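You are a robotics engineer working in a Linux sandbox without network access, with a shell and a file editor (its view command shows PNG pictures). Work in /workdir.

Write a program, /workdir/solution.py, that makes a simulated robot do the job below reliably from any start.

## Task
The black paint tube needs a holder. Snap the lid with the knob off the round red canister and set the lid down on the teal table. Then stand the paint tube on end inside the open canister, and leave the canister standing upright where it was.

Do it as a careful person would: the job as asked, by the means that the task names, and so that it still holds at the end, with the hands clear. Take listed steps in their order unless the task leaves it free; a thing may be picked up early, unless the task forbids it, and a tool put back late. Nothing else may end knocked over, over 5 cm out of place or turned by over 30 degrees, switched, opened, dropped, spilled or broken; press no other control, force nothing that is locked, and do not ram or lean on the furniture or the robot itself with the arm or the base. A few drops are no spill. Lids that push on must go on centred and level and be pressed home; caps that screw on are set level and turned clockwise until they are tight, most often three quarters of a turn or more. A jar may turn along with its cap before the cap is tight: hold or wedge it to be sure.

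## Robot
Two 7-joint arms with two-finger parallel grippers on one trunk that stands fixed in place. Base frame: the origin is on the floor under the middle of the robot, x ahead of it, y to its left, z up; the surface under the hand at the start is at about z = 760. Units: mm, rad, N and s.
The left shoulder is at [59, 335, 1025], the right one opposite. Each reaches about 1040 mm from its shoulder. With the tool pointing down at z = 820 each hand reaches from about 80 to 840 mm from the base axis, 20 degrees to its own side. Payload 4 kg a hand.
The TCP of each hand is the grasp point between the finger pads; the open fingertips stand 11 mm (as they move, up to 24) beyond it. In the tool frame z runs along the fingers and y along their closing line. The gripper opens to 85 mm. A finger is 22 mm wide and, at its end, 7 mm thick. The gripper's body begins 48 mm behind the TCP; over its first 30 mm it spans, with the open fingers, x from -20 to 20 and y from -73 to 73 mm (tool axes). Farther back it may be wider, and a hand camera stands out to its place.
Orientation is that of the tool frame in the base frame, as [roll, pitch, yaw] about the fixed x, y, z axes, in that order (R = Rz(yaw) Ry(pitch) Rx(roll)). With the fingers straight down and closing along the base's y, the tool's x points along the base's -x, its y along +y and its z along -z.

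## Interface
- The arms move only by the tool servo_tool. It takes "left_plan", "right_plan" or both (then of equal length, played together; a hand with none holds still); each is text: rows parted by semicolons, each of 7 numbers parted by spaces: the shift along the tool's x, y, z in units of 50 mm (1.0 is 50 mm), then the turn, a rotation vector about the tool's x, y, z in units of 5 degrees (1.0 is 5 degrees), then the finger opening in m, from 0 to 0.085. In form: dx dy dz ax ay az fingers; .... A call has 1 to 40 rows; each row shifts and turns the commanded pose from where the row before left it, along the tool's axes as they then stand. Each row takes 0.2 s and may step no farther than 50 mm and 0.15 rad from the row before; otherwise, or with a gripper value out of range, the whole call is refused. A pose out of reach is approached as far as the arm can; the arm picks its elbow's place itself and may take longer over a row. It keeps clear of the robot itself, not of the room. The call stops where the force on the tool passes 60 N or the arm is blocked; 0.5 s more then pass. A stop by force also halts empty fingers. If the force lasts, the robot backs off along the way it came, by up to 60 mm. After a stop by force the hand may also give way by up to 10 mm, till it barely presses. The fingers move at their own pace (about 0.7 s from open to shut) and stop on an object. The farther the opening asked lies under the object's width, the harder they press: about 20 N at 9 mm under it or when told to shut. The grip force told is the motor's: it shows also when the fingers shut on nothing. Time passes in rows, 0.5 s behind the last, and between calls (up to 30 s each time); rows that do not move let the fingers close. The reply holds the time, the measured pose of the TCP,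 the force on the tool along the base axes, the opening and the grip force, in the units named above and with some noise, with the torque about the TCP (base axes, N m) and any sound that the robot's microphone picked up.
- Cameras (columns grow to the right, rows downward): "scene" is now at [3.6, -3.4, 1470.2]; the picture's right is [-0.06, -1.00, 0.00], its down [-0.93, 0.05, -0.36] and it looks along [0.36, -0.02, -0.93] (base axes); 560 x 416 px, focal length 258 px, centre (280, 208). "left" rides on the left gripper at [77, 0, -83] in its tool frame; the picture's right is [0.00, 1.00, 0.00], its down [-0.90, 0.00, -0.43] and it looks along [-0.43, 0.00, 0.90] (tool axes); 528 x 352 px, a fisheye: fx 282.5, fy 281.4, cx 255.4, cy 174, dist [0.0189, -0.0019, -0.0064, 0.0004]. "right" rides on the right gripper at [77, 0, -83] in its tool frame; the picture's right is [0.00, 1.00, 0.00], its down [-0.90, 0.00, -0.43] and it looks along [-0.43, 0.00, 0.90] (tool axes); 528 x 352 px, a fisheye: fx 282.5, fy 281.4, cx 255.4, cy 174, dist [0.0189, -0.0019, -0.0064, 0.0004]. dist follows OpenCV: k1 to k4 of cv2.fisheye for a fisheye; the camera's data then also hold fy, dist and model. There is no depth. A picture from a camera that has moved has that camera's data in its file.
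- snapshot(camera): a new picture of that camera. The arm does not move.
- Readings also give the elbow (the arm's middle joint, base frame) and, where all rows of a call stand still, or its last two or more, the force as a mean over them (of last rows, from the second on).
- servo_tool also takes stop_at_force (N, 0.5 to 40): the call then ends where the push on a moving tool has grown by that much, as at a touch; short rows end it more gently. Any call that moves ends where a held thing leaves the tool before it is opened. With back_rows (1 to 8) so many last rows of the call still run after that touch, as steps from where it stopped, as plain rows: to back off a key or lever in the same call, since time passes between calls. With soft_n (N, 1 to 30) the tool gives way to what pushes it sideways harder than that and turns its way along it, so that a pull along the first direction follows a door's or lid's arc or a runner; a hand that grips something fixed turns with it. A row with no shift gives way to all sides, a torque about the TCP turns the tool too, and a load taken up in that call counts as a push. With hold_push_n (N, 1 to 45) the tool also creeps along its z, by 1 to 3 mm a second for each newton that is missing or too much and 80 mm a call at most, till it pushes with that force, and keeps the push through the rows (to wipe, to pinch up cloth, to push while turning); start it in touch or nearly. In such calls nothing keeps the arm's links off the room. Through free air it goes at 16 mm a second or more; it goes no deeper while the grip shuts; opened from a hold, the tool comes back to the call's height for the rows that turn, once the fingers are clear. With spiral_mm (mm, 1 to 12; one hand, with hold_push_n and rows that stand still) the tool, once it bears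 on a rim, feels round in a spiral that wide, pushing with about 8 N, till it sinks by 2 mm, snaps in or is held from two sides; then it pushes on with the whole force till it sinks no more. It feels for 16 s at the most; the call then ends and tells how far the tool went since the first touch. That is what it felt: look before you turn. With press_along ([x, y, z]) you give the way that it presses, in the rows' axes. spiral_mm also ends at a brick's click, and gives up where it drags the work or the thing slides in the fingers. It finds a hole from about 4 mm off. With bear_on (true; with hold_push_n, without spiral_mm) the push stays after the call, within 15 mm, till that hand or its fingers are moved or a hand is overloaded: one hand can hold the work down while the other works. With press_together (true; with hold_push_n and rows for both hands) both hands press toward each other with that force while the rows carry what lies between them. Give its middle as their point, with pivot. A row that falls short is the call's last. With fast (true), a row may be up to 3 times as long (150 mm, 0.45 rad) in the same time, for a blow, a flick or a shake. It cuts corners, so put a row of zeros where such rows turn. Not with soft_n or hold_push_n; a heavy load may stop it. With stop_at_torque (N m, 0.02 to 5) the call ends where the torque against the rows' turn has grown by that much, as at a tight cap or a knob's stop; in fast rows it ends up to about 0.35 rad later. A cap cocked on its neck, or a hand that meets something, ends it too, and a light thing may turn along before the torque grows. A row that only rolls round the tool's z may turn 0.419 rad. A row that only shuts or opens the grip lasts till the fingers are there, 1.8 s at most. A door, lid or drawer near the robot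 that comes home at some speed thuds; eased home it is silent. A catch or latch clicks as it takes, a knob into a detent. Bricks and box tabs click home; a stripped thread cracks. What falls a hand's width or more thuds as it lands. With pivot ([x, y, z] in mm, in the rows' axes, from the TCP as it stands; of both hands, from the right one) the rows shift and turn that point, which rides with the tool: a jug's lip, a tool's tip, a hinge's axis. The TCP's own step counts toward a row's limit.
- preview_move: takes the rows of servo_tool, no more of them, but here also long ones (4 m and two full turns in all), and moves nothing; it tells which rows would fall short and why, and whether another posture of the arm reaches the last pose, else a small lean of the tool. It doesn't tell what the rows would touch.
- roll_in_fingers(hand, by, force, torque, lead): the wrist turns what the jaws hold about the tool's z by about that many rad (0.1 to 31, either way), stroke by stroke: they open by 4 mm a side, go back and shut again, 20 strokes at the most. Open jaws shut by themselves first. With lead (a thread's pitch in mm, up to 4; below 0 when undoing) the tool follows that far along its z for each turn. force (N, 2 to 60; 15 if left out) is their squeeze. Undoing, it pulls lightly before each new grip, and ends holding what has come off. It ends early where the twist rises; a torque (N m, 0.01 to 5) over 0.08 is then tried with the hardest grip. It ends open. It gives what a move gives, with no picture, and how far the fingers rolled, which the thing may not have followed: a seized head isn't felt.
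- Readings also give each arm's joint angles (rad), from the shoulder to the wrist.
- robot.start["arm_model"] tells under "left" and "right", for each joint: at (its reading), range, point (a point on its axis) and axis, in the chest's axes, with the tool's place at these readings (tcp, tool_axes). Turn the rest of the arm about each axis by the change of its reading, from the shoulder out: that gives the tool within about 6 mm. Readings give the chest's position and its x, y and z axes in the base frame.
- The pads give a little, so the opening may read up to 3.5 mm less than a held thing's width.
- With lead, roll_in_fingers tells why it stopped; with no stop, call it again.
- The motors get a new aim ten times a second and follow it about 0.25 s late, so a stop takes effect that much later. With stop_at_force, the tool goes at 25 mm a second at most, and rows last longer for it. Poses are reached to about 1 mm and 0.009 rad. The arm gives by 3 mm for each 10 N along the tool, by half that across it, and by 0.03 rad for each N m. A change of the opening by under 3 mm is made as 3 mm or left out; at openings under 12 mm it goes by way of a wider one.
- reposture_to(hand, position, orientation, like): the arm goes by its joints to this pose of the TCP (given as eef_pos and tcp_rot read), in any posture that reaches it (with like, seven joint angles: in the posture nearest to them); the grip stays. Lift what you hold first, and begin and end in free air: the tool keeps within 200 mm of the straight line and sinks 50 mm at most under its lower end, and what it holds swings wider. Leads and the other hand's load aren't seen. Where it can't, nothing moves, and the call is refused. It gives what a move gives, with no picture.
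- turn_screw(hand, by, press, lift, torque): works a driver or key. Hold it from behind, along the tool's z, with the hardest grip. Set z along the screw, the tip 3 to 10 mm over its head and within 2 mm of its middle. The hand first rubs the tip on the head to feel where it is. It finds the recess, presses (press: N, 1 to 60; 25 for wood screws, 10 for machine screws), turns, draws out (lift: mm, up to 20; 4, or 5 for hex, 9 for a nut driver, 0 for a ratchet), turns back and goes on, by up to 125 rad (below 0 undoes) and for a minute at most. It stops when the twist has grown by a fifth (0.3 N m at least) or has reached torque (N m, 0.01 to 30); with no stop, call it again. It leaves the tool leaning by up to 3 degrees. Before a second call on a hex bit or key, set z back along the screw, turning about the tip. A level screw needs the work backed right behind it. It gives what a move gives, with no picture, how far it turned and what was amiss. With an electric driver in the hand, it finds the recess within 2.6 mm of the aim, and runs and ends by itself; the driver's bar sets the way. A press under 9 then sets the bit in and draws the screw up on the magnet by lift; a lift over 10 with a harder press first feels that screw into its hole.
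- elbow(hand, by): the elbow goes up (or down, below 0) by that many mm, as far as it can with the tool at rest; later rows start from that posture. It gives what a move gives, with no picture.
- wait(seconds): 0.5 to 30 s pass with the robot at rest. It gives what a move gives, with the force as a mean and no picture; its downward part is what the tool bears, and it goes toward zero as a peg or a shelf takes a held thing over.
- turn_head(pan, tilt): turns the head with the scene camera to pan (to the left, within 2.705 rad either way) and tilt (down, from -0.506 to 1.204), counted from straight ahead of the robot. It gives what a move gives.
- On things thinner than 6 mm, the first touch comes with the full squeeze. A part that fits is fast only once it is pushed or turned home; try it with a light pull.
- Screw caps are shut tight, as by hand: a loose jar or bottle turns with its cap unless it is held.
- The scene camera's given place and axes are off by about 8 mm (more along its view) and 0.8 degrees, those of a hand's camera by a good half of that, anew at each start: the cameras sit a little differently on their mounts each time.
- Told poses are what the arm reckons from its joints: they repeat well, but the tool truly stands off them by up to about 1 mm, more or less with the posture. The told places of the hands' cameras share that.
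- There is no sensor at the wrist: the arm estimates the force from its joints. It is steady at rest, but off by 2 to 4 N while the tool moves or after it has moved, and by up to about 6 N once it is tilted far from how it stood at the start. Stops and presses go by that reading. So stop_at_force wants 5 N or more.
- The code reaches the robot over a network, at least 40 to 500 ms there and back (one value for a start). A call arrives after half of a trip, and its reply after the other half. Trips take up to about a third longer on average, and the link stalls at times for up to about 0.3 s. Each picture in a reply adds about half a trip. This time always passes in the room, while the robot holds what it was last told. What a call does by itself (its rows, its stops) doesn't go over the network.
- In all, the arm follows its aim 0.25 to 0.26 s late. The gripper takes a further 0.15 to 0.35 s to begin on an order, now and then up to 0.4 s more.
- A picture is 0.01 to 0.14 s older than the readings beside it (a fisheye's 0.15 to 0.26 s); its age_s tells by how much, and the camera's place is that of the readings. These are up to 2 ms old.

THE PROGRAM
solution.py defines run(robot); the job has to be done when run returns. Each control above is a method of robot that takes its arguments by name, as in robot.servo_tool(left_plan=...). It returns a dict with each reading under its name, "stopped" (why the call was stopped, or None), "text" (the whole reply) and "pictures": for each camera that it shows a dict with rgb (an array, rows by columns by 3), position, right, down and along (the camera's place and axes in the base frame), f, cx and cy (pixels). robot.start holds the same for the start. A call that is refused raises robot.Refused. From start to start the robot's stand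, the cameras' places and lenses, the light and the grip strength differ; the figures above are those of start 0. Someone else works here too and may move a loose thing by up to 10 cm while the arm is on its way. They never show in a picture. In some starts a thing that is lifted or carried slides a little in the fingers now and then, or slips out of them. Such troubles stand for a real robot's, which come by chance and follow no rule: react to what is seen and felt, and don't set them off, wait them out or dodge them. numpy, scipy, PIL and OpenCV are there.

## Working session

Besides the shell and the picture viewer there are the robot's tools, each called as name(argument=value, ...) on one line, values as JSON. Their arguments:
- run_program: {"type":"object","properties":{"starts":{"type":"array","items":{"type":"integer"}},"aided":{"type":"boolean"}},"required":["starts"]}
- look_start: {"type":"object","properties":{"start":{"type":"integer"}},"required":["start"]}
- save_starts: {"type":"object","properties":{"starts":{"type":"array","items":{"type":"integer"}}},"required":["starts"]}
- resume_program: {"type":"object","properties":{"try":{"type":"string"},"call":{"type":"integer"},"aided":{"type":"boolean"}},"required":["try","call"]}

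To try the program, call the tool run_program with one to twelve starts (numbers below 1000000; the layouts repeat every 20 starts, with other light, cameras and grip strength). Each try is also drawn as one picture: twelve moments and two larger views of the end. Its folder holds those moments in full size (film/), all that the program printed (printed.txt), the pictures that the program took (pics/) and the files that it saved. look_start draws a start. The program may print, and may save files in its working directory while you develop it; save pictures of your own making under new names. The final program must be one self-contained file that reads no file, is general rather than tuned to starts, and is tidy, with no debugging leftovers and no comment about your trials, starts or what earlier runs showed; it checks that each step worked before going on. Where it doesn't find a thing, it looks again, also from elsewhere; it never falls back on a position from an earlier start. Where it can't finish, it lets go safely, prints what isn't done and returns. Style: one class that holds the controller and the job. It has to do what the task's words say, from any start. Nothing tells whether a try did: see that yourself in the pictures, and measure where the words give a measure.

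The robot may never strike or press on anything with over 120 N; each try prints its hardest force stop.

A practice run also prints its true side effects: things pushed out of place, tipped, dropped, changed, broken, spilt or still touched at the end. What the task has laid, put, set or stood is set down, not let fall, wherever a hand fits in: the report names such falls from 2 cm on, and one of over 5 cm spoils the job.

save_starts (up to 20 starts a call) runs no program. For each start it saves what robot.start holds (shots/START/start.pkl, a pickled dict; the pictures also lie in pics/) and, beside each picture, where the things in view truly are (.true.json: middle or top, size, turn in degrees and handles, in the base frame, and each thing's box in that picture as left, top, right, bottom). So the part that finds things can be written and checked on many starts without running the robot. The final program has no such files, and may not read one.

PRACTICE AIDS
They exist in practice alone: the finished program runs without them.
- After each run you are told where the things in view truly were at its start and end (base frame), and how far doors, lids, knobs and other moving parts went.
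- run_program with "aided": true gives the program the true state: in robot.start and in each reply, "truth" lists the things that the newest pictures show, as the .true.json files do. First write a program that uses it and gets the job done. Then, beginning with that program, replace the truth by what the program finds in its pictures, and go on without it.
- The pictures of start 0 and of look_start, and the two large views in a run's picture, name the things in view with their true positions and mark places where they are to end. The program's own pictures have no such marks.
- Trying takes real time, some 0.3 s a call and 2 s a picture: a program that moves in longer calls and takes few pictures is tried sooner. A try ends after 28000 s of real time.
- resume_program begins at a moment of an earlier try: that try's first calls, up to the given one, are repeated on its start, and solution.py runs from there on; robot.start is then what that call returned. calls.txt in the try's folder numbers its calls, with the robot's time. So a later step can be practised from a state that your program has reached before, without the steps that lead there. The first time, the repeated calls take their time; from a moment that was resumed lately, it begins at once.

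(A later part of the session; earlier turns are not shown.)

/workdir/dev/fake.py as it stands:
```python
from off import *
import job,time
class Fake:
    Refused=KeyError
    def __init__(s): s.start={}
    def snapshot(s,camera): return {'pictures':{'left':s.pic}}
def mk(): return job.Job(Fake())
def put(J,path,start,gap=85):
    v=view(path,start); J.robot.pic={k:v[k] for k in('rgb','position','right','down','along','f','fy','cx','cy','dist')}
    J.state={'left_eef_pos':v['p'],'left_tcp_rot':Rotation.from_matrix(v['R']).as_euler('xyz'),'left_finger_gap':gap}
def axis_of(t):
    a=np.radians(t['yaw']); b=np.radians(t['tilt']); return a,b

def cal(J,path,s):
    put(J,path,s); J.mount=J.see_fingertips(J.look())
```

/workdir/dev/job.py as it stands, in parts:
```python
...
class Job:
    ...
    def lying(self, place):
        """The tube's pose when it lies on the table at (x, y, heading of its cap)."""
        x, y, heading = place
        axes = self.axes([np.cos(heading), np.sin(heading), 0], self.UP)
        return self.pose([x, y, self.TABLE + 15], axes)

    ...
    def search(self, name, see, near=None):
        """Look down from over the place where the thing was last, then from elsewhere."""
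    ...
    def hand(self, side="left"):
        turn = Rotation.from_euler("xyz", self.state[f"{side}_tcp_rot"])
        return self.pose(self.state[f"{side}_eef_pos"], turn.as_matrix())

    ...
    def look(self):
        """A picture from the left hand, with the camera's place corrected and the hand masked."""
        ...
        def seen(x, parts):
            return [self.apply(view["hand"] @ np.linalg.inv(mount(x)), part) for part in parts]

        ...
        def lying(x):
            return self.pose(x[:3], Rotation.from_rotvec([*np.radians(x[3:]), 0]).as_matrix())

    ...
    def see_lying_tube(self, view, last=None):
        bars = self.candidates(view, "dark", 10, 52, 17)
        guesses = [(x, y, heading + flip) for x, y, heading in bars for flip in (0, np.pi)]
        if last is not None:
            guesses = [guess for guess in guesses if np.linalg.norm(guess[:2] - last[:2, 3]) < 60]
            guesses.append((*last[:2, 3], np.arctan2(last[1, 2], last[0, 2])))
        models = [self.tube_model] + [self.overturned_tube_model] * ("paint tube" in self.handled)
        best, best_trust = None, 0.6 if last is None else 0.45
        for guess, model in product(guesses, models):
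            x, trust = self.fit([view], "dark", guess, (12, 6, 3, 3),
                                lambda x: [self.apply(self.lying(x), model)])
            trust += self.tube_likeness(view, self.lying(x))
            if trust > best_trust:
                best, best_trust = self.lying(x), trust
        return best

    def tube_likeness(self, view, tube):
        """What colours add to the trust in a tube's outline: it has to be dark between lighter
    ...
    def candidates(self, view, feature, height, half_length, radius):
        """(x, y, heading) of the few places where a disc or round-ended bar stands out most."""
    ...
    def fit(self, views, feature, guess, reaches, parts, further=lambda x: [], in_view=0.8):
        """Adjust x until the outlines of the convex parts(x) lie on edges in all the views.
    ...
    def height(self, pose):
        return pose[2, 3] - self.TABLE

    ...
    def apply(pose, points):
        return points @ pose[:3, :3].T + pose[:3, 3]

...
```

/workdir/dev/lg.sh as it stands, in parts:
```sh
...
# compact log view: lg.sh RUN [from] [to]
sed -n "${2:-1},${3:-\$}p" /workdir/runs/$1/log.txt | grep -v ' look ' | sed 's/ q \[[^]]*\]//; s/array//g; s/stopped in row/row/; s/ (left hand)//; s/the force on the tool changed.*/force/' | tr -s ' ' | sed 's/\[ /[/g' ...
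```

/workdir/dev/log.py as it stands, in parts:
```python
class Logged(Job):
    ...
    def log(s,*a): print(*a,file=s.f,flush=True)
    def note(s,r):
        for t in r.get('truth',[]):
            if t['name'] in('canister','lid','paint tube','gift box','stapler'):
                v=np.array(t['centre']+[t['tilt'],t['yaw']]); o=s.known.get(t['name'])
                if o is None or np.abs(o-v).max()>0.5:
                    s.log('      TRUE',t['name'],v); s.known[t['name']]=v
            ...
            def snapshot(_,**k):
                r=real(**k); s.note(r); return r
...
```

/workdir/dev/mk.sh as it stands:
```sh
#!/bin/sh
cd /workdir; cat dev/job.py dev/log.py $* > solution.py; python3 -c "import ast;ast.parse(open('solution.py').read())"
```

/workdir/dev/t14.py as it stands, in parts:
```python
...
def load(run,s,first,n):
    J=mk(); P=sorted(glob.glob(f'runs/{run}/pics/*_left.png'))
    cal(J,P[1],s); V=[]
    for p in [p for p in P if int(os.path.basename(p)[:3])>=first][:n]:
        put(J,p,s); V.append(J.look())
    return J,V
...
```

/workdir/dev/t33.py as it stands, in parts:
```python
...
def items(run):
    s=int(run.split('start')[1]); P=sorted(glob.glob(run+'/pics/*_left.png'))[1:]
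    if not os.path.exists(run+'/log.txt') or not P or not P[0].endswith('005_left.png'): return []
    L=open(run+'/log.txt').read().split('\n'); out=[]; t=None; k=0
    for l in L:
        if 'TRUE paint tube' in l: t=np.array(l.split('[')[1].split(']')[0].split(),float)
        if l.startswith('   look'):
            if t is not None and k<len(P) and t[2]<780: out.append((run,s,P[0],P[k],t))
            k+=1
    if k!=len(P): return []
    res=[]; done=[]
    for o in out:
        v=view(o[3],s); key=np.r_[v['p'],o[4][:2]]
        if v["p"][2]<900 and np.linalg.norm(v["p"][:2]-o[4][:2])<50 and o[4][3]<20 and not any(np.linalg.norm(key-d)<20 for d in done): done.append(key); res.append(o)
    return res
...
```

```bash
cd /workdir && for r in 065_start128 065_start125; do echo == $r; awk '/see_lying_tube/{n++} n>=4' runs/$r/log.txt | grep -v ' look ' | sed 's/array//g; s/stopped in row/row/; s/ (left hand)//; s/the force on the tool changed.*/force/' | tr -s ' ' | sed 's/\[ /[/g' | cut -c1-140; done; ls runs/065_start128/pics | grep png | tr '\n' ' '
```

```text
== 065_start128
 see_lying_tube (([328.1, -188. , 775. ]), ([53.8, -19.8, 0. ]), -20.2)
t=57.8 play [297.1 -177.9 787.7] [0.4, -0.15, -0.91] gap 35.6 q [0.9 0.9 -0.7 1.7 1.4 0.9 1.1] 
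 TRUE paint tube [330. -190. 775. 1. 160.]
t=59.0 play [297.1 -177.3 817.7] [0.39, -0.15, -0.91] gap 35.6 q [0.9 0.9 -0.8 1.7 1.3 1. 1.2] 
 TRUE paint tube [330. -190. 805. 1. 160.]
t=63.8 play [387.2 -235.1 902.9] [-0.17, -0.66, -0.73] gap 35.6 q [0.2 1. -1.1 1.5 0.5 0.5 0.7] 
 TRUE paint tube [387. -235. 867. 68. -103.]
t=64.8 play [386.4 -235.2 969. ] [-0.17, -0.66, -0.73] gap 35.6 q [0.2 1. -1.2 1.4 0.4 0.7 0.7] 
 TRUE paint tube [386. -235. 933. 67. -104.]
t=66.5 play [332.6 -64.4 968.8] [-0.17, -0.66, -0.73] gap 35.6 q [-0.3 0.9 -1.4 2. 0.4 0.5 0.7] 
 TRUE paint tube [333. -64. 932. 68. -104.]
 hold [333.5 -65.1 932.6] lean [-5.2 -20.6 53.2] 
t=68.7 play [369.1 71.4 967.6] [-0.27, -0.86, -0.44] gap 35.6 q [-0.8 1.4 -1.6 2. 0.4 0.8 1.1] 
 TRUE paint tube [365. 59. 933. 88. -105.]
 TRUE paint tube [365. 59. 933. 88. -104.]
 hold [366.1 58. 935. ] lean [-0.1 -0.6 57.3] 
 below True 189 [-0.022, 0.02, 0.029]
t=69.8 play [367.4 70.9 967.5] [-0.23, -0.86, -0.44] gap 35.6 q [-0.8 1.3 -1.6 2. 0.4 0.7 1.1] 
 TRUE paint tube [364. 59. 933. 88. -97.]
t=74.2 play [366.3 71.1 881.2] [-0.23, -0.87, -0.44] gap 35.6 q [-0.8 1.5 -1.4 2.1 0.6 0.6 1.2] 
 TRUE paint tube [363. 59. 846. 89. -102.]
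 TRUE paint tube [363. 59. 846. 89. -103.]
 hold [364. 57.4 848.4] lean [0.1 -0.2 57.3] 
 below True 93 [0.024, 0.029, 0.065]
t=75.3 play [366.9 71.3 876.5] [-0.23, -0.86, -0.45] gap 35.6 q [-0.8 1.5 -1.4 2.1 0.6 0.6 1.2] 
 TRUE paint tube [364. 59. 842. 88. -109.]
t=77.3 play [367.2 71.6 868.7] [-0.24, -0.86, -0.45] gap 35.6 q [-0.8 1.5 -1.4 2.1 0.6 0.6 1.2] ['row 7: force
 TRUE paint tube [364. 59. 834. 88. -111.]
 TRUE paint tube [364. 59. 834. 88. -112.]
 hold [364.3 57.7 836. ] lean [-0.1 -0.3 57.3] 
t=80.3 play [367.1 71.7 868.7] [-0.24, -0.86, -0.45] gap 60.5 q [-0.8 1.5 -1.4 2.1 0.6 0.6 1.2] 
 TRUE paint tube [365. 62. 833. 90. -125.]
t=81.5 play [386.1 141.3 905.1] [-0.23, -0.86, -0.45] gap 60.5 q [-0.9 1.5 -1.5 2. 0.5 0.9 1.3] 
t=82.5 play [387.2 140.3 960.3] [-0.23, -0.86, -0.45] gap 60.5 q [-0.9 1.4 -1.6 2. 0.4 0.9 1.2] 
t=83.9 play [385.7 138.8 959.7] [-0.24, -0.87, -0.43] gap 85.2 q [-0.9 1.4 -1.6 2. 0.4 0.9 1.2] 
 see_standing_tube (([365.2, 58.5, 833.5]), ([-0.2, -0.3, -57.3]), -130.0)
== 065_start125
 see_lying_tube (([379.2, -139.5, 775. ]), ([53.8, -19.6, 0. ]), -20.0)
t=59.1 play [348.5 -129.6 787.5] [0.4, -0.15, -0.91] gap 35.6 q [0.8 0.8 -0.6 1.8 1.4 0.8 1.2] 
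 TRUE paint tube [379. -140. 775. 1. 161.]
t=60.2 play [348.4 -129.1 817.2] [0.39, -0.15, -0.91] gap 35.6 q [0.8 0.8 -0.7 1.8 1.3 0.8 1.3] 
 TRUE paint tube [379. -140. 805. 1. 161.]
t=64.8 play [437.3 -189.3 905. ] [-0.17, -0.66, -0.73] gap 35.6 q [0.1 1. -1. 1.5 0.3 0.6 1. ] 
 TRUE paint tube [436. -189. 869. 67. -103.]
t=65.8 play [436.8 -189. 969.1] [-0.17, -0.66, -0.73] gap 35.6 q [0.1 1. -1.1 1.4 0.3 0.7 0.9] 
 TRUE paint tube [436. -190. 932. 71. -105.]
t=67.5 play [384.7 -14.7 969.6] [-0.18, -0.66, -0.73] gap 35.3 q [-0.4 0.9 -1.3 1.9 0.2 0.7 1.1] 
 TRUE paint tube [384. -16. 933. 74. -106.]
 hold [383.3 -15.3 932.9] lean [-4.4 -15.8 54.9] 
t=69.5 play [422.3 117.4 969.8] [-0.3, -0.81, -0.51] gap 35.6 q [-0.8 1.2 -1.5 1.8 0.2 1. 1.4] 
 TRUE paint tube [417. 107. 934. 90. -109.]
 hold [416.5 107.4 934.4] lean [0.2 -0.7 57.3] 
 below True 155 [0.036, 0.041, 0.053]
t=70.4 play [422.1 117.2 969.7] [-0.28, -0.81, -0.51] gap 35.6 q [-0.8 1.2 -1.5 1.8 0.2 1. 1.4] 
 TRUE paint tube [417. 107. 934. 89. -143.]
t=74.5 play [422.9 118.1 883.8] [-0.28, -0.81, -0.51] gap 35.3 q [-0.8 1.4 -1.3 1.8 0.3 0.9 1.5] 
 TRUE paint tube [418. 108. 848. 89. -144.]
 TRUE paint tube [418. 108. 849. 89. -143.]
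 hold [417.7 107.8 848.7] lean [-0.2 -0.5 57.3] 
 below True 85 [0.045, 0.051, 0.094]
t=75.5 play [423.1 118. 878.9] [-0.28, -0.81, -0.52] gap 35.3 q [-0.8 1.4 -1.3 1.8 0.3 0.9 1.5] 
 TRUE paint tube [418. 108. 843. 89. -116.]
t=77.8 play [423. 117.9 869.1] [-0.29, -0.81, -0.51] gap 35.3 q [-0.8 1.4 -1.3 1.8 0.3 0.9 1.5] ['row 8: force
 TRUE paint tube [418. 108. 834. 89. -139.]
 TRUE paint tube [418. 108. 834. 89. -140.]
 hold [417.5 107.7 833.9] lean [-0.3 -0.4 57.3] 
t=80.7 play [423.1 118. 869.2] [-0.29, -0.8, -0.52] gap 60.5 q [-0.8 1.4 -1.3 1.8 0.3 0.9 1.5] 
 TRUE paint tube [419. 109. 833. 90. -119.]
t=81.8 play [445.7 182.9 910.4] [-0.29, -0.8, -0.52] gap 60.5 q [-0.9 1.3 -1.4 1.7 0.3 1.1 1.5] 
t=82.9 play [445.8 181.7 960.6] [-0.29, -0.8, -0.52] gap 60.5 q [-0.9 1.2 -1.4 1.7 0.2 1.2 1.5] 
t=84.3 play [439. 188.9 959. ] [-0.23, -0.87, -0.43] gap 85.1 q [-1. 1.3 -1.4 1.7 0.2 1.1 1.5] 
 see_standing_tube (([417.7, 108.9, 833.5]), ([-0.1, -0.2, -57.3]), -119.8)
000_left.png 000_right.png 000_scene.png 005_left.png 007_left.png 009_left.png 011_left.png 015_left.png 030_left.png 033_left.png 036_left.png 038_left.png 042_left.png 046_left.png 054_left.png 056_left.png 061_left.png 065_left.png 071_left.png 
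```

View /workdir/runs/065_start128/film.png

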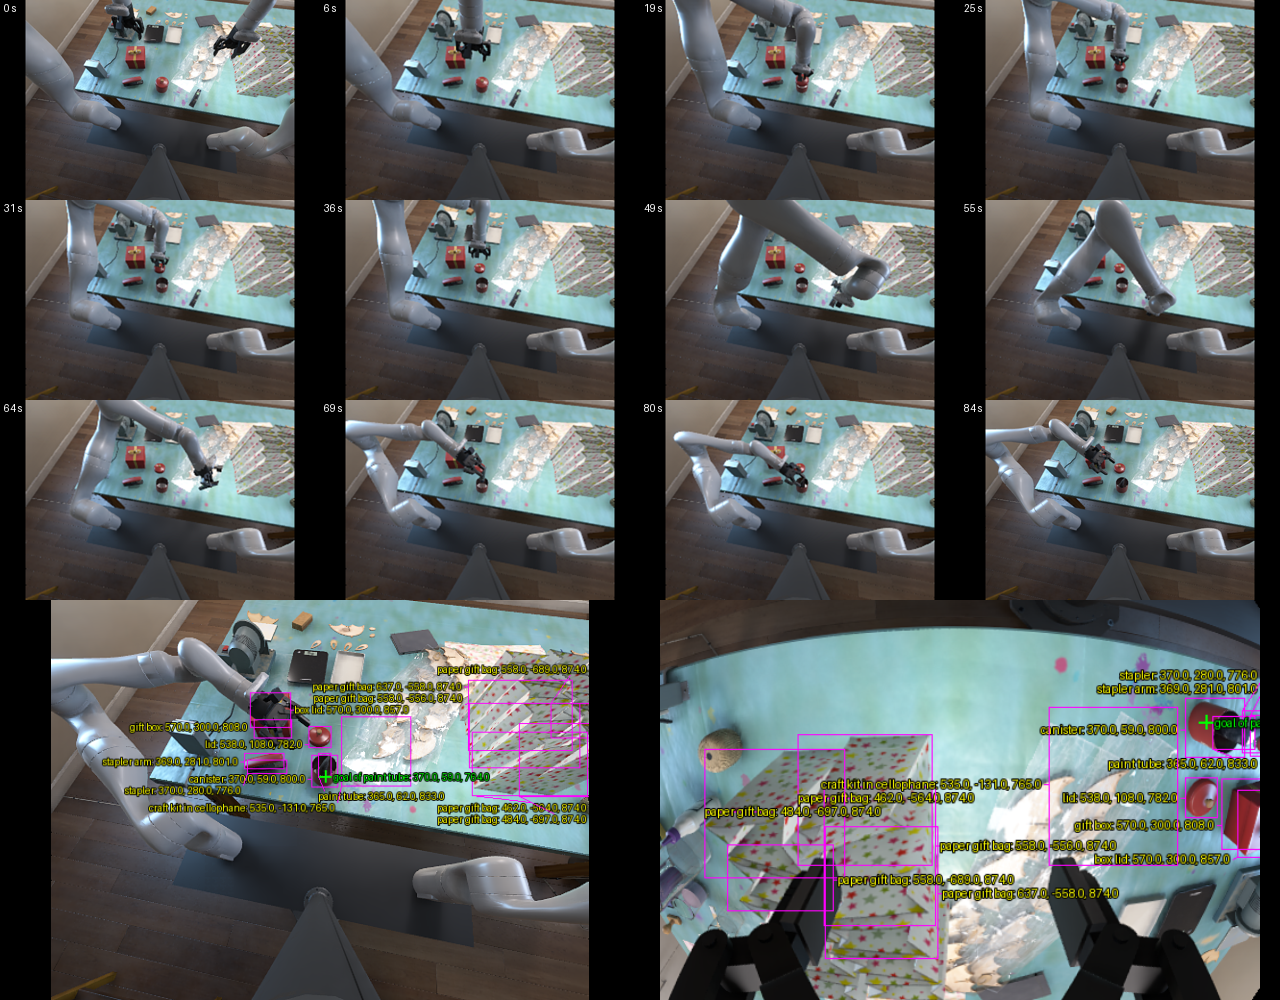

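```bash
cd /workdir/dev && cat > fk.py <<'E'
import pickle,numpy as np,re,sys,glob
from scipy.spatial.transform import Rotation as R
D=pickle.load(open('/workdir/shots/2/start.pkl','rb')); M=D['arm_model']['left']
def fk(q):
    P=np.array(M['point']+[M['tcp']]); A=np.array(M['axis'])
    for i in range(7):
        r=R.from_rotvec(A[i]*(q[i]-M['at'][i])); P[i+1:]=r.apply(P[i+1:]-P[i])+P[i]; A[i+1:]=r.apply(A[i+1:]) if i<6 else A[i+1:]
    return P+[0,0,1025]
if __name__=='__main__':
  for run in sys.argv[1:]:
    L=[l for l in open(f'/workdir/runs/{run}/log.txt') if ' q [' in l]
    Q=[np.array(re.search(r' q \[([^\]]*)\]',l).group(1).split(),float) for l in L]
    P=[fk(q) for q in Q]; k=int(np.argmin([p[3,2] for p in P]))
    print(run,'lowest elbow',P[k][3].round(),'wrist',P[k][5].round(),'tcp',P[k][7].round(),Q[k])
E
python3 fk.py 065_start128 065_start125 065_start123 065_start122 063_start123 033_start30
cat > t129.py <<'E'
from fake import *
J=mk(); run='/workdir/runs/058_start129/pics/'
cal(J,run+'005_left.png',129); J.handled={'lid','paint tube'}
true=J.lying([326,-55,np.radians(60)])
for n,gap in (('068',85),('071',85),('074',85),('077',85),('119',85),('124',85),('128',85),('132',85),('136',60)):
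    put(J,run+n+'_left.png',129,gap); v=J.look()
    c=J.candidates(v,'dark',10,52,17); near=[np.round([x,y,np.degrees(h)]).tolist() for x,y,h in c if np.hypot(x-326,y+55)<50]
    out=[]
    for h in (60,240):
      for m in (J.tube_model,J.overturned_tube_model):
        x,t=J.fit([v],'dark',(326,-55,np.radians(h)),(12,6,3,3),lambda x:[J.apply(J.lying(x),m)])
        out.append(f"({x[0]:.0f},{x[1]:.0f},{np.degrees(x[2]):.0f}) {t:.2f} {J.tube_likeness(v,J.lying(x))}")
    print(n,near,*out,sep=' | ')
E
python3 t129.py
```

```text
065_start128 lowest elbow [ 344.  638. 1061.] wrist [ 429.  340. 1010.] tcp [351.  75. 870.] [-0.8  1.5 -1.4  2.1  0.6  0.6  1.2]
065_start125 lowest elbow [ 341.  634. 1102.] wrist [ 514.  386. 1016.] tcp [421. 131. 867.] [-0.8  1.4 -1.3  1.8  0.3  0.9  1.5]
065_start123 lowest elbow [ 278.  690. 1019.] wrist [389. 397. 988.] tcp [311. 131. 852.] [-1.   1.6 -1.4  2.2  0.7  0.7  1.1]
065_start122 lowest elbow [ 313.  666. 1019.] wrist [453. 387. 981.] tcp [394. 112. 852.] [-0.9  1.6 -1.4  2.   0.6  0.7  1.3]
063_start123 lowest elbow [ 296.  641. 1183.] wrist [ 393.  394. 1014.] tcp [339. 126. 869.] [-0.9  1.2 -1.1  2.2 -0.1  0.5  1.9]
033_start30 lowest elbow [ 225.   19. 1255.] wrist [ 187. -239. 1079.] tcp [ 303. -194.  796.] [ 1.1  1.  -0.5  1.3  0.9  1.2  0.8]
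068 | [[308.0, -48.0, 50.0]] | (324,-55,58) 0.60 0.0 | (324,-54,59) 0.57 0.0 | (321,-55,237) 0.46 0.0 | (321,-56,234) 0.56 0.0
071 | [[316.0, -48.0, 60.0]] | (323,-55,57) 0.73 0.0 | (324,-55,57) 0.70 0.0 | (323,-56,232) 0.61 0.0 | (315,-55,241) 0.54 0.0
074 | [] | (319,-54,53) 0.40 0.0 | (318,-55,53) 0.40 0.0 | (322,-46,237) 0.44 0.0 | (328,-49,236) 0.54 0.0
077 | [] | (326,-55,60) 0.00 -1.0 | (326,-55,60) 0.00 -1.0 | (326,-55,240) 0.00 -1.0 | (326,-55,240) 0.00 -1.0
119 | [[316.0, -48.0, 60.0]] | (323,-57,58) 0.65 0.0 | (322,-58,58) 0.65 0.0 | (326,-52,233) 0.59 0.0 | (326,-52,233) 0.60 0.0
124 | [[320.0, -44.0, 60.0]] | (328,-52,60) 0.56 0.0 | (328,-51,59) 0.57 0.0 | (325,-53,242) 0.31 0.0 | (326,-54,243) 0.33 0.0
128 | [[316.0, -48.0, 60.0]] | (322,-57,58) 0.67 0.0 | (322,-58,58) 0.66 0.0 | (326,-52,233) 0.64 0.0 | (325,-53,233) 0.68 0.0
132 | [[332.0, -32.0, 50.0], [304.0, -76.0, 60.0]] | (326,-55,60) 0.53 0.0 | (326,-55,60) 0.47 0.0 | (322,-55,234) 0.40 0.0 | (321,-55,234) 0.43 0.0
136 | [[336.0, -88.0, 0.0], [336.0, -32.0, 60.0]] | (327,-54,60) 0.36 0.0 | (326,-54,58) 0.25 0.0 | (325,-56,239) 0.28 0.0 | (324,-58,239) 0.28 0.0
```

```bash
cd /workdir/dev && cat > tfp.py <<'E'
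from fake import *
from multiprocessing import Pool
from itertools import product
LAY={0:(370,60),1:(420,110),2:(370,110),3:(320,110)}
def one(run):
    st=int(run.split('start')[1]); J=mk(); J.handled={'lid','paint tube'}
    pics=sorted(p for p in glob.glob(run+'/pics/*_left.png') if '/000_' not in p)
    cal(J,pics[0],st)
    if J.mount is None: return []
    out=[]
    for p in pics:
        put(J,p,st)
        if J.height(J.hand())<300: continue
        v=J.look()
        for (x,y,h),flip,m in product(J.candidates(v,'dark',10,52,17),(0,np.pi),(J.tube_model,J.overturned_tube_model)):
            q,t=J.fit([v],'dark',(x,y,h+flip),(12,6,3,3),lambda x:[J.apply(J.lying(x),m)])
            t+=J.tube_likeness(v,J.lying(q))
            if t>0.3: out.append((round(float(t),2),int(q[0]),int(q[1]),run[-8:],os.path.basename(p)[:3],st))
    return out
runs=[r for r in sorted(glob.glob('/workdir/runs/058_*')+glob.glob('/workdir/runs/043_*')+glob.glob('/workdir/runs/057_*'))]
with Pool(os.cpu_count()) as P: res=sum(P.map(one,runs),[])
pickle.dump(res,open('/tmp/tfp.pkl','wb'))
wrong=[r for r in res if not any(np.hypot(r[1]-x+41,r[2]-y+250)<60 for x,y in LAY.values()) and not (r[5]==129 and np.hypot(r[1]-326,r[2]+55)<60)]
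print(len(res),len(wrong)); seen=set()
for r in sorted(wrong,reverse=True):
    k=(r[3],r[4],r[1]//40,r[2]//40)
    if k not in seen: seen.add(k); print(r)
    if len(seen)>22: break
E
nproc; OMP_NUM_THREADS=1 timeout 570 python3 tfp.py
```

```text
2
2534 482
(0.65, 180, -207, 'start116', '008', 116)
(0.59, 303, 350, 'start114', '040', 114)
(0.58, 776, 186, 'start117', '034', 117)
(0.55, 385, -213, 'start124', '261', 124)
(0.55, 186, -94, 'start131', '007', 131)
(0.54, 765, 94, 'start117', '010', 117)
(0.54, 189, -96, 'start117', '005', 117)
(0.53, 774, 164, 'start117', '010', 117)
(0.53, 385, -213, 'start124', '145', 124)
(0.52, 432, 608, 'start112', '007', 112)
(0.52, 168, -232, 'start118', '006', 118)
(0.51, 455, 568, 'start129', '119', 129)
(0.51, 303, 360, 'start114', '040', 114)
(0.51, 188, -95, 'start131', '035', 131)
(0.51, 166, -242, 'start123', '005', 123)
(0.5, 772, 106, 'start116', '039', 116)
(0.5, 435, -163, '_start21', '009', 21)
(0.5, 385, -213, 'start124', '009', 124)
(0.5, 176, -248, 'start118', '008', 118)
(0.49, 431, 595, 'start112', '007', 112)
(0.48, 457, 571, 'start129', '128', 129)
(0.48, 331, 362, 'start120', '038', 120)
(0.48, 175, -237, '_start38', '007', 38)
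```

```bash
cd /workdir && sed -i 's/best, best_trust = None, 0.6 if last is None else 0.45/best, best_trust = None, 0.6 if last is None else 0.33/' dev/job.py && cat > dev/x11.py <<'E'
class X(Logged):
    """lets the tube go at chosen rows of its carry"""
    ATTEMPTS=8
    def __init__(s,robot):
        super().__init__(robot); s.left=None
        k=int(abs(robot.start['left_eef_pos'][0]*10)); s.todo=list(np.random.default_rng(k).permutation(ROWS)[:3])
    def upend_tube(s):
        s.left=s.N=s.todo.pop() if s.todo else None
        super().upend_tube()
    def play(s,rows,side='left',**o):
        if s.left is None or s.hold is None: return super().play(rows,side,**o)
        if len(rows)<s.left:
            s.left-=len(rows); return super().play(rows,side,**o)
        rows=rows[:s.left]; s.left=None
        rows=rows[:-1]+[r.rsplit(' ',1)[0]+' 0.045' for r in rows[-1:]]+['0 0 0 0 0 0 0.045']*3
        at=(s.hand()[:3,3]); super().play(rows,side); at=s.hand()[:3,3]-s.canister
        super().play(['0 0 0 0 0 0 0']*3); s.note(s.robot.snapshot(camera='scene'))
        k=s.known['paint tube'].copy(); k[:3]-=s.canister
        print('let go at row',s.N,'tcp',at.round(),'tube',k.round(),'t',round(s.state['clock']))
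        return 'slip'
ROWS=[6,10,14,18,20,22,24,26,27,28,29]
def run(robot): X(robot).run()
E
sh dev/mk.sh dev/x11.py
```

```text
(no output)
```

run_program(starts=[122,123,125,128], aided=true)

```text
start 122: the program ran to its end; ended at 224 s after 191 calls; force stops 0; side effects: none; picture: runs/066_start122/film.png
truly, at the start (base frame, mm): canister middle [370.0, 110.0, 800.0], turned 90.0 degrees; paint tube middle [329.0, -140.0, 775.0], turned 160.0 degrees; lid middle [370.0, 110.0, 848.0], turned 90.0 degrees; stapler arm middle [370.0, 331.0, 801.0], turned to -0.0 degrees (shut 0.0, open 9.0); box lid middle [570.0, 350.0, 857.0], turned 102.0 degrees; craft kit in cellophane middle [535.0, -81.0, 765.0], turned 66.0 degrees; stapler middle [370.0, 330.0, 776.0], turned 110.0 degrees; gift box middle [570.0, 350.0, 808.0], turned 102.0 degrees; craft kit in cellophane middle [554.0, -208.0, 768.0], turned 68.0 degrees; craft kit in cellophane middle [691.0, -127.0, 771.0], turned 66.0 degrees
truly, at the end (base frame, mm): canister middle [370.0, 110.0, 800.0], turned 90.0 degrees; paint tube middle [373.0, -265.0, 775.0], turned -104.0 degrees; oval tin top [370.0, 110.0, 764.0], turned 90.0 degrees; paper gift bag middle [461.0, -514.0, 874.0]; craft kit in cellophane middle [535.0, -81.0, 765.0], turned 66.0 degrees; paper gift bag middle [558.0, -507.0, 874.0]; craft kit in cellophane middle [554.0, -208.0, 768.0], turned 68.0 degrees; paper gift bag middle [484.0, -648.0, 874.0]; paper gift bag middle [558.0, -640.0, 874.0]; paper gift bag middle [637.0, -509.0, 874.0]
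truly, parts that move: stapler arm turns from 0 (shut) to 9 (open) degrees: -0 at the start, -0 to -0 on the way, -0 at the end
let go at row 20 tcp [  22. -298.  143.] tube [   6. -374.   15.    1. -104.] t 63
Setback: what the hand held has slipped out
Setback: it found no way there; nothing moved
Setback: it found no way there; nothing moved
Setback: it found no way there; nothing moved
Setback: it found no way there; nothing moved
Setback: it found no way there; nothing moved
Setback: it found no way there; nothing moved
Setback: it found no way there; nothing moved
Not done: standing the paint tube in the canister.

start 123: the program ran to its end; ended at 2547 s after 995 calls; force stops 0; side effects: none; picture: runs/066_start123/film.png
truly, at the start (base frame, mm): canister middle [320.0, 110.0, 800.0], turned 90.0 degrees; paint tube middle [279.0, -140.0, 775.0], turned 160.0 degrees; oval tin top [320.0, 110.0, 764.0], turned 90.0 degrees; box lid middle [520.0, 350.0, 857.0], turned 102.0 degrees; gift box middle [520.0, 350.0, 808.0], turned 102.0 degrees; craft kit in cellophane middle [485.0, -81.0, 765.0], turned 66.0 degrees; lid middle [320.0, 110.0, 848.0], turned 90.0 degrees; stapler arm middle [320.0, 331.0, 801.0], turned to -0.0 degrees (shut 0.0, open 9.0); craft kit in cellophane middle [504.0, -208.0, 768.0], turned 68.0 degrees; craft kit in cellophane middle [641.0, -127.0, 771.0], turned 66.0 degrees; stapler middle [320.0, 330.0, 776.0], turned 110.0 degrees; craft kit in cellophane middle [627.0, -270.0, 773.0], turned 75.0 degrees; disc sander plug middle [382.0, 600.0, 845.0], turned 90.0 degrees; disc sander cord middle [543.0, 572.0, 768.0]; craft kit in cellophane middle [818.0, -203.0, 774.0], turned 63.0 degrees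; paper gift bag middle [508.0, -507.0, 874.0]
truly, at the end (base frame, mm): canister middle [320.0, 109.0, 800.0], turned 90.0 degrees; paint tube middle [313.0, -114.0, 831.0], turned -114.0 degrees; oval tin top [320.0, 109.0, 764.0], turned 90.0 degrees; lid middle [491.0, 163.0, 782.0], turned 90.0 degrees; paper gift bag middle [411.0, -514.0, 874.0]; paper gift bag middle [508.0, -507.0, 874.0]; stapler arm middle [320.0, 331.0, 801.0], turned to -0.0 degrees (shut 0.0, open 9.0); box lid middle [520.0, 350.0, 857.0], turned 102.0 degrees; paper gift bag middle [434.0, -648.0, 874.0]; paper gift bag middle [587.0, -509.0, 874.0]; stapler middle [320.0, 330.0, 776.0], turned 110.0 degrees; paper gift bag middle [508.0, -640.0, 874.0]; craft kit in cellophane middle [485.0, -81.0, 765.0], turned 66.0 degrees; gift box middle [520.0, 350.0, 808.0], turned 102.0 degrees; paper gift bag middle [583.0, -643.0, 874.0]; paper gift bag middle [657.0, -502.0, 874.0]
truly, parts that move: stapler arm turns from 0 (shut) to 9 (open) degrees: -0 at the start, -0 to -0 on the way, -0 at the end
let go at row 24 tcp [  -2. -229.  210.] tube [  -7. -223.   71.   84. -114.] t 77
Setback: what the hand held has slipped out
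Setback: the paint tube could not be made out from close by
Setback: the paint tube could not be made out from close by
Setback: the paint tube could not be made out from close by
Setback: the paint tube could not be made out from close by
Setback: the paint tube could not be made out from close by
Setback: the paint tube could not be made out from close by
Setback: the paint tube could not be made out from close by
Not done: standing the paint tube in the canister.

start 125: the program ran to its end; ended at 291 s after 187 calls; force stops 0; side effects: none; picture: runs/066_start125/film.png
truly, at the start (base frame, mm): canister middle [420.0, 110.0, 800.0], turned 90.0 degrees; paint tube middle [379.0, -140.0, 775.0], turned 160.0 degrees; stapler arm middle [419.0, 331.0, 801.0], turned to -0.0 degrees (shut 0.0, open 9.0); box lid middle [620.0, 350.0, 857.0], turned 102.0 degrees; lid middle [420.0, 110.0, 848.0], turned 90.0 degrees; stapler middle [420.0, 330.0, 776.0], turned 110.0 degrees; gift box middle [620.0, 350.0, 808.0], turned 102.0 degrees; disc sander plug middle [482.0, 600.0, 845.0], turned 90.0 degrees; craft kit in cellophane middle [585.0, -81.0, 765.0], turned 66.0 degrees; craft kit in cellophane middle [604.0, -208.0, 768.0], turned 68.0 degrees; paper gift bag middle [512.0, -514.0, 874.0]
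truly, at the end (base frame, mm): canister middle [420.0, 106.0, 800.0], turned 91.0 degrees; paint tube middle [416.0, 90.0, 833.0], turned -89.0 degrees; oval tin top [420.0, 106.0, 764.0], turned 91.0 degrees; stapler arm middle [419.0, 331.0, 801.0], turned to -0.0 degrees (shut 0.0, open 9.0); stapler middle [420.0, 330.0, 776.0], turned 110.0 degrees; paper gift bag middle [512.0, -514.0, 874.0]; box lid middle [620.0, 350.0, 857.0], turned 102.0 degrees; disc sander plug middle [482.0, 600.0, 845.0], turned 90.0 degrees; gift box middle [620.0, 350.0, 808.0], turned 102.0 degrees; paper gift bag middle [608.0, -506.0, 874.0]; paper gift bag middle [534.0, -647.0, 874.0]; lid middle [592.0, 163.0, 782.0], turned 90.0 degrees; paper gift bag middle [608.0, -639.0, 874.0]
truly, parts that move: stapler arm turns from 0 (shut) to 9 (open) degrees: -0 at the start, -0 to -0 on the way, -0 at the end
let go at row 10 tcp [ -49. -291.  110.] tube [ -54. -300.   15.    1. -158.] t 64
Setback: what the hand held has slipped out
let go at row 27 tcp [ -2. -12. 211.] tube [ -2. -18.  73.  90. -89.] t 114
Setback: what the hand held has slipped out
Setback: the paint tube was not found
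Setback: the paint tube was not found
Setback: the paint tube was not found
Setback: the paint tube was not found
Setback: the paint tube was not found
Setback: the paint tube was not found
Not done: standing the paint tube in the canister.

start 128: the program ran to its end; ended at 301 s after 186 calls; force stops 0; side effects: none; picture: runs/066_start128/film.png
truly, at the start (base frame, mm): canister middle [370.0, 60.0, 800.0], turned 90.0 degrees; paint tube middle [329.0, -190.0, 775.0], turned 160.0 degrees; oval tin top [370.0, 60.0, 764.0], turned 90.0 degrees; box lid middle [570.0, 300.0, 857.0], turned 102.0 degrees; craft kit in cellophane middle [554.0, -258.0, 768.0], turned 68.0 degrees; craft kit in cellophane middle [535.0, -131.0, 765.0], turned 66.0 degrees; stapler arm middle [369.0, 281.0, 801.0], turned to -0.0 degrees (shut 0.0, open 9.0); gift box middle [570.0, 300.0, 808.0], turned 102.0 degrees; lid middle [370.0, 60.0, 848.0], turned 90.0 degrees; stapler middle [370.0, 280.0, 776.0], turned 110.0 degrees; paper gift bag middle [558.0, -556.0, 874.0]; paper gift bag middle [462.0, -564.0, 874.0]; craft kit in cellophane middle [677.0, -320.0, 773.0], turned 75.0 degrees; craft kit in cellophane middle [691.0, -177.0, 771.0], turned 66.0 degrees; disc sander plug middle [432.0, 550.0, 845.0], turned 90.0 degrees; paper gift bag middle [637.0, -558.0, 874.0]
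truly, at the end (base frame, mm): canister middle [370.0, 60.0, 800.0], turned 89.0 degrees; paint tube middle [320.0, -251.0, 775.0], turned -164.0 degrees; oval tin top [370.0, 60.0, 764.0], turned 89.0 degrees; craft kit in cellophane middle [554.0, -258.0, 768.0], turned 68.0 degrees; craft kit in cellophane middle [535.0, -131.0, 765.0], turned 66.0 degrees; paper gift bag middle [462.0, -564.0, 874.0]; paper gift bag middle [558.0, -556.0, 874.0]; paper gift bag middle [484.0, -697.0, 874.0]; paper gift bag middle [637.0, -558.0, 874.0]; paper gift bag middle [558.0, -689.0, 874.0]
truly, parts that move: stapler arm turns from 0 (shut) to 9 (open) degrees: -0 at the start, -0 to -0 on the way, -0 at the end
let go at row 10 tcp [ -49. -290.  110.] tube [ -46. -310.   15.    1. -164.] t 64
Setback: what the hand held has slipped out
Setback: the arm fell short of a pose
Setback: the arm fell short of a pose
Setback: the arm fell short of a pose
Setback: the arm fell short of a pose
Setback: the arm fell short of a pose
Setback: the arm fell short of a pose
Setback: the arm fell short of a pose
Not done: standing the paint tube in the canister.
```

```bash
cd /workdir; ls; ls dev; md5sum solution.py dev/job*.py; wc -l dev/job.py dev/job_v5.py; cat dev/mk.sh
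```

```text
dev
pics
runs
shots
solution.py
start0
v
base.py
cam.py
e1.py
e2.py
e3.py
e4.py
e5.py
e6.py
fake.py
fk.py
job.py
job_v1.py
job_v2.py
job_v3.py
job_v4.py
job_v5.py
kin.py
lg.sh
lidcarry.py
log.py
mk.sh
mont.py
off.py
sumr.py
t1.py
t10.py
t11.py
t12.py
t129.py
t13.py
t14.py
t15.py
t16.py
t17.py
t18.py
t19.py
t2.py
t20.py
t21.py
t22.py
t23.py
t24.py
t25.py
t26.py
t27.py
t28.py
t29.py
t3.py
t30.py
t31.py
t32.py
t33.py
t34.py
t35.py
t4.py
t5.py
t6.py
t6b.py
t7.py
t8.py
t9.py
tfp.py
vis.py
x1.py
x10.py
x11.py
x2.py
x3.py
x4.py
x5.py
x6.py
x7.py
x8.py
x9.py
a3f7eea51c423587f3df4d3bc71ce10b  solution.py
9ce6ed3c93ba83d7218942a4e4466728  dev/job.py
7d137846f90faea58f1c41d60aa7e1f1  dev/job_v1.py
138e6f1691b51a6d927767f528a34367  dev/job_v2.py
16dc31c751513821df1092406e36c891  dev/job_v3.py
3a94995ce1040f9c15fb1ad77bfcc8ea  dev/job_v4.py
b2fb666578c83e56106c0c536a09aeee  dev/job_v5.py
  905 dev/job.py
  888 dev/job_v5.py
 1793 total
#!/bin/sh
cd /workdir; cat dev/job.py dev/log.py $* > solution.py; python3 -c "import ast;ast.parse(open('solution.py').read())"
```

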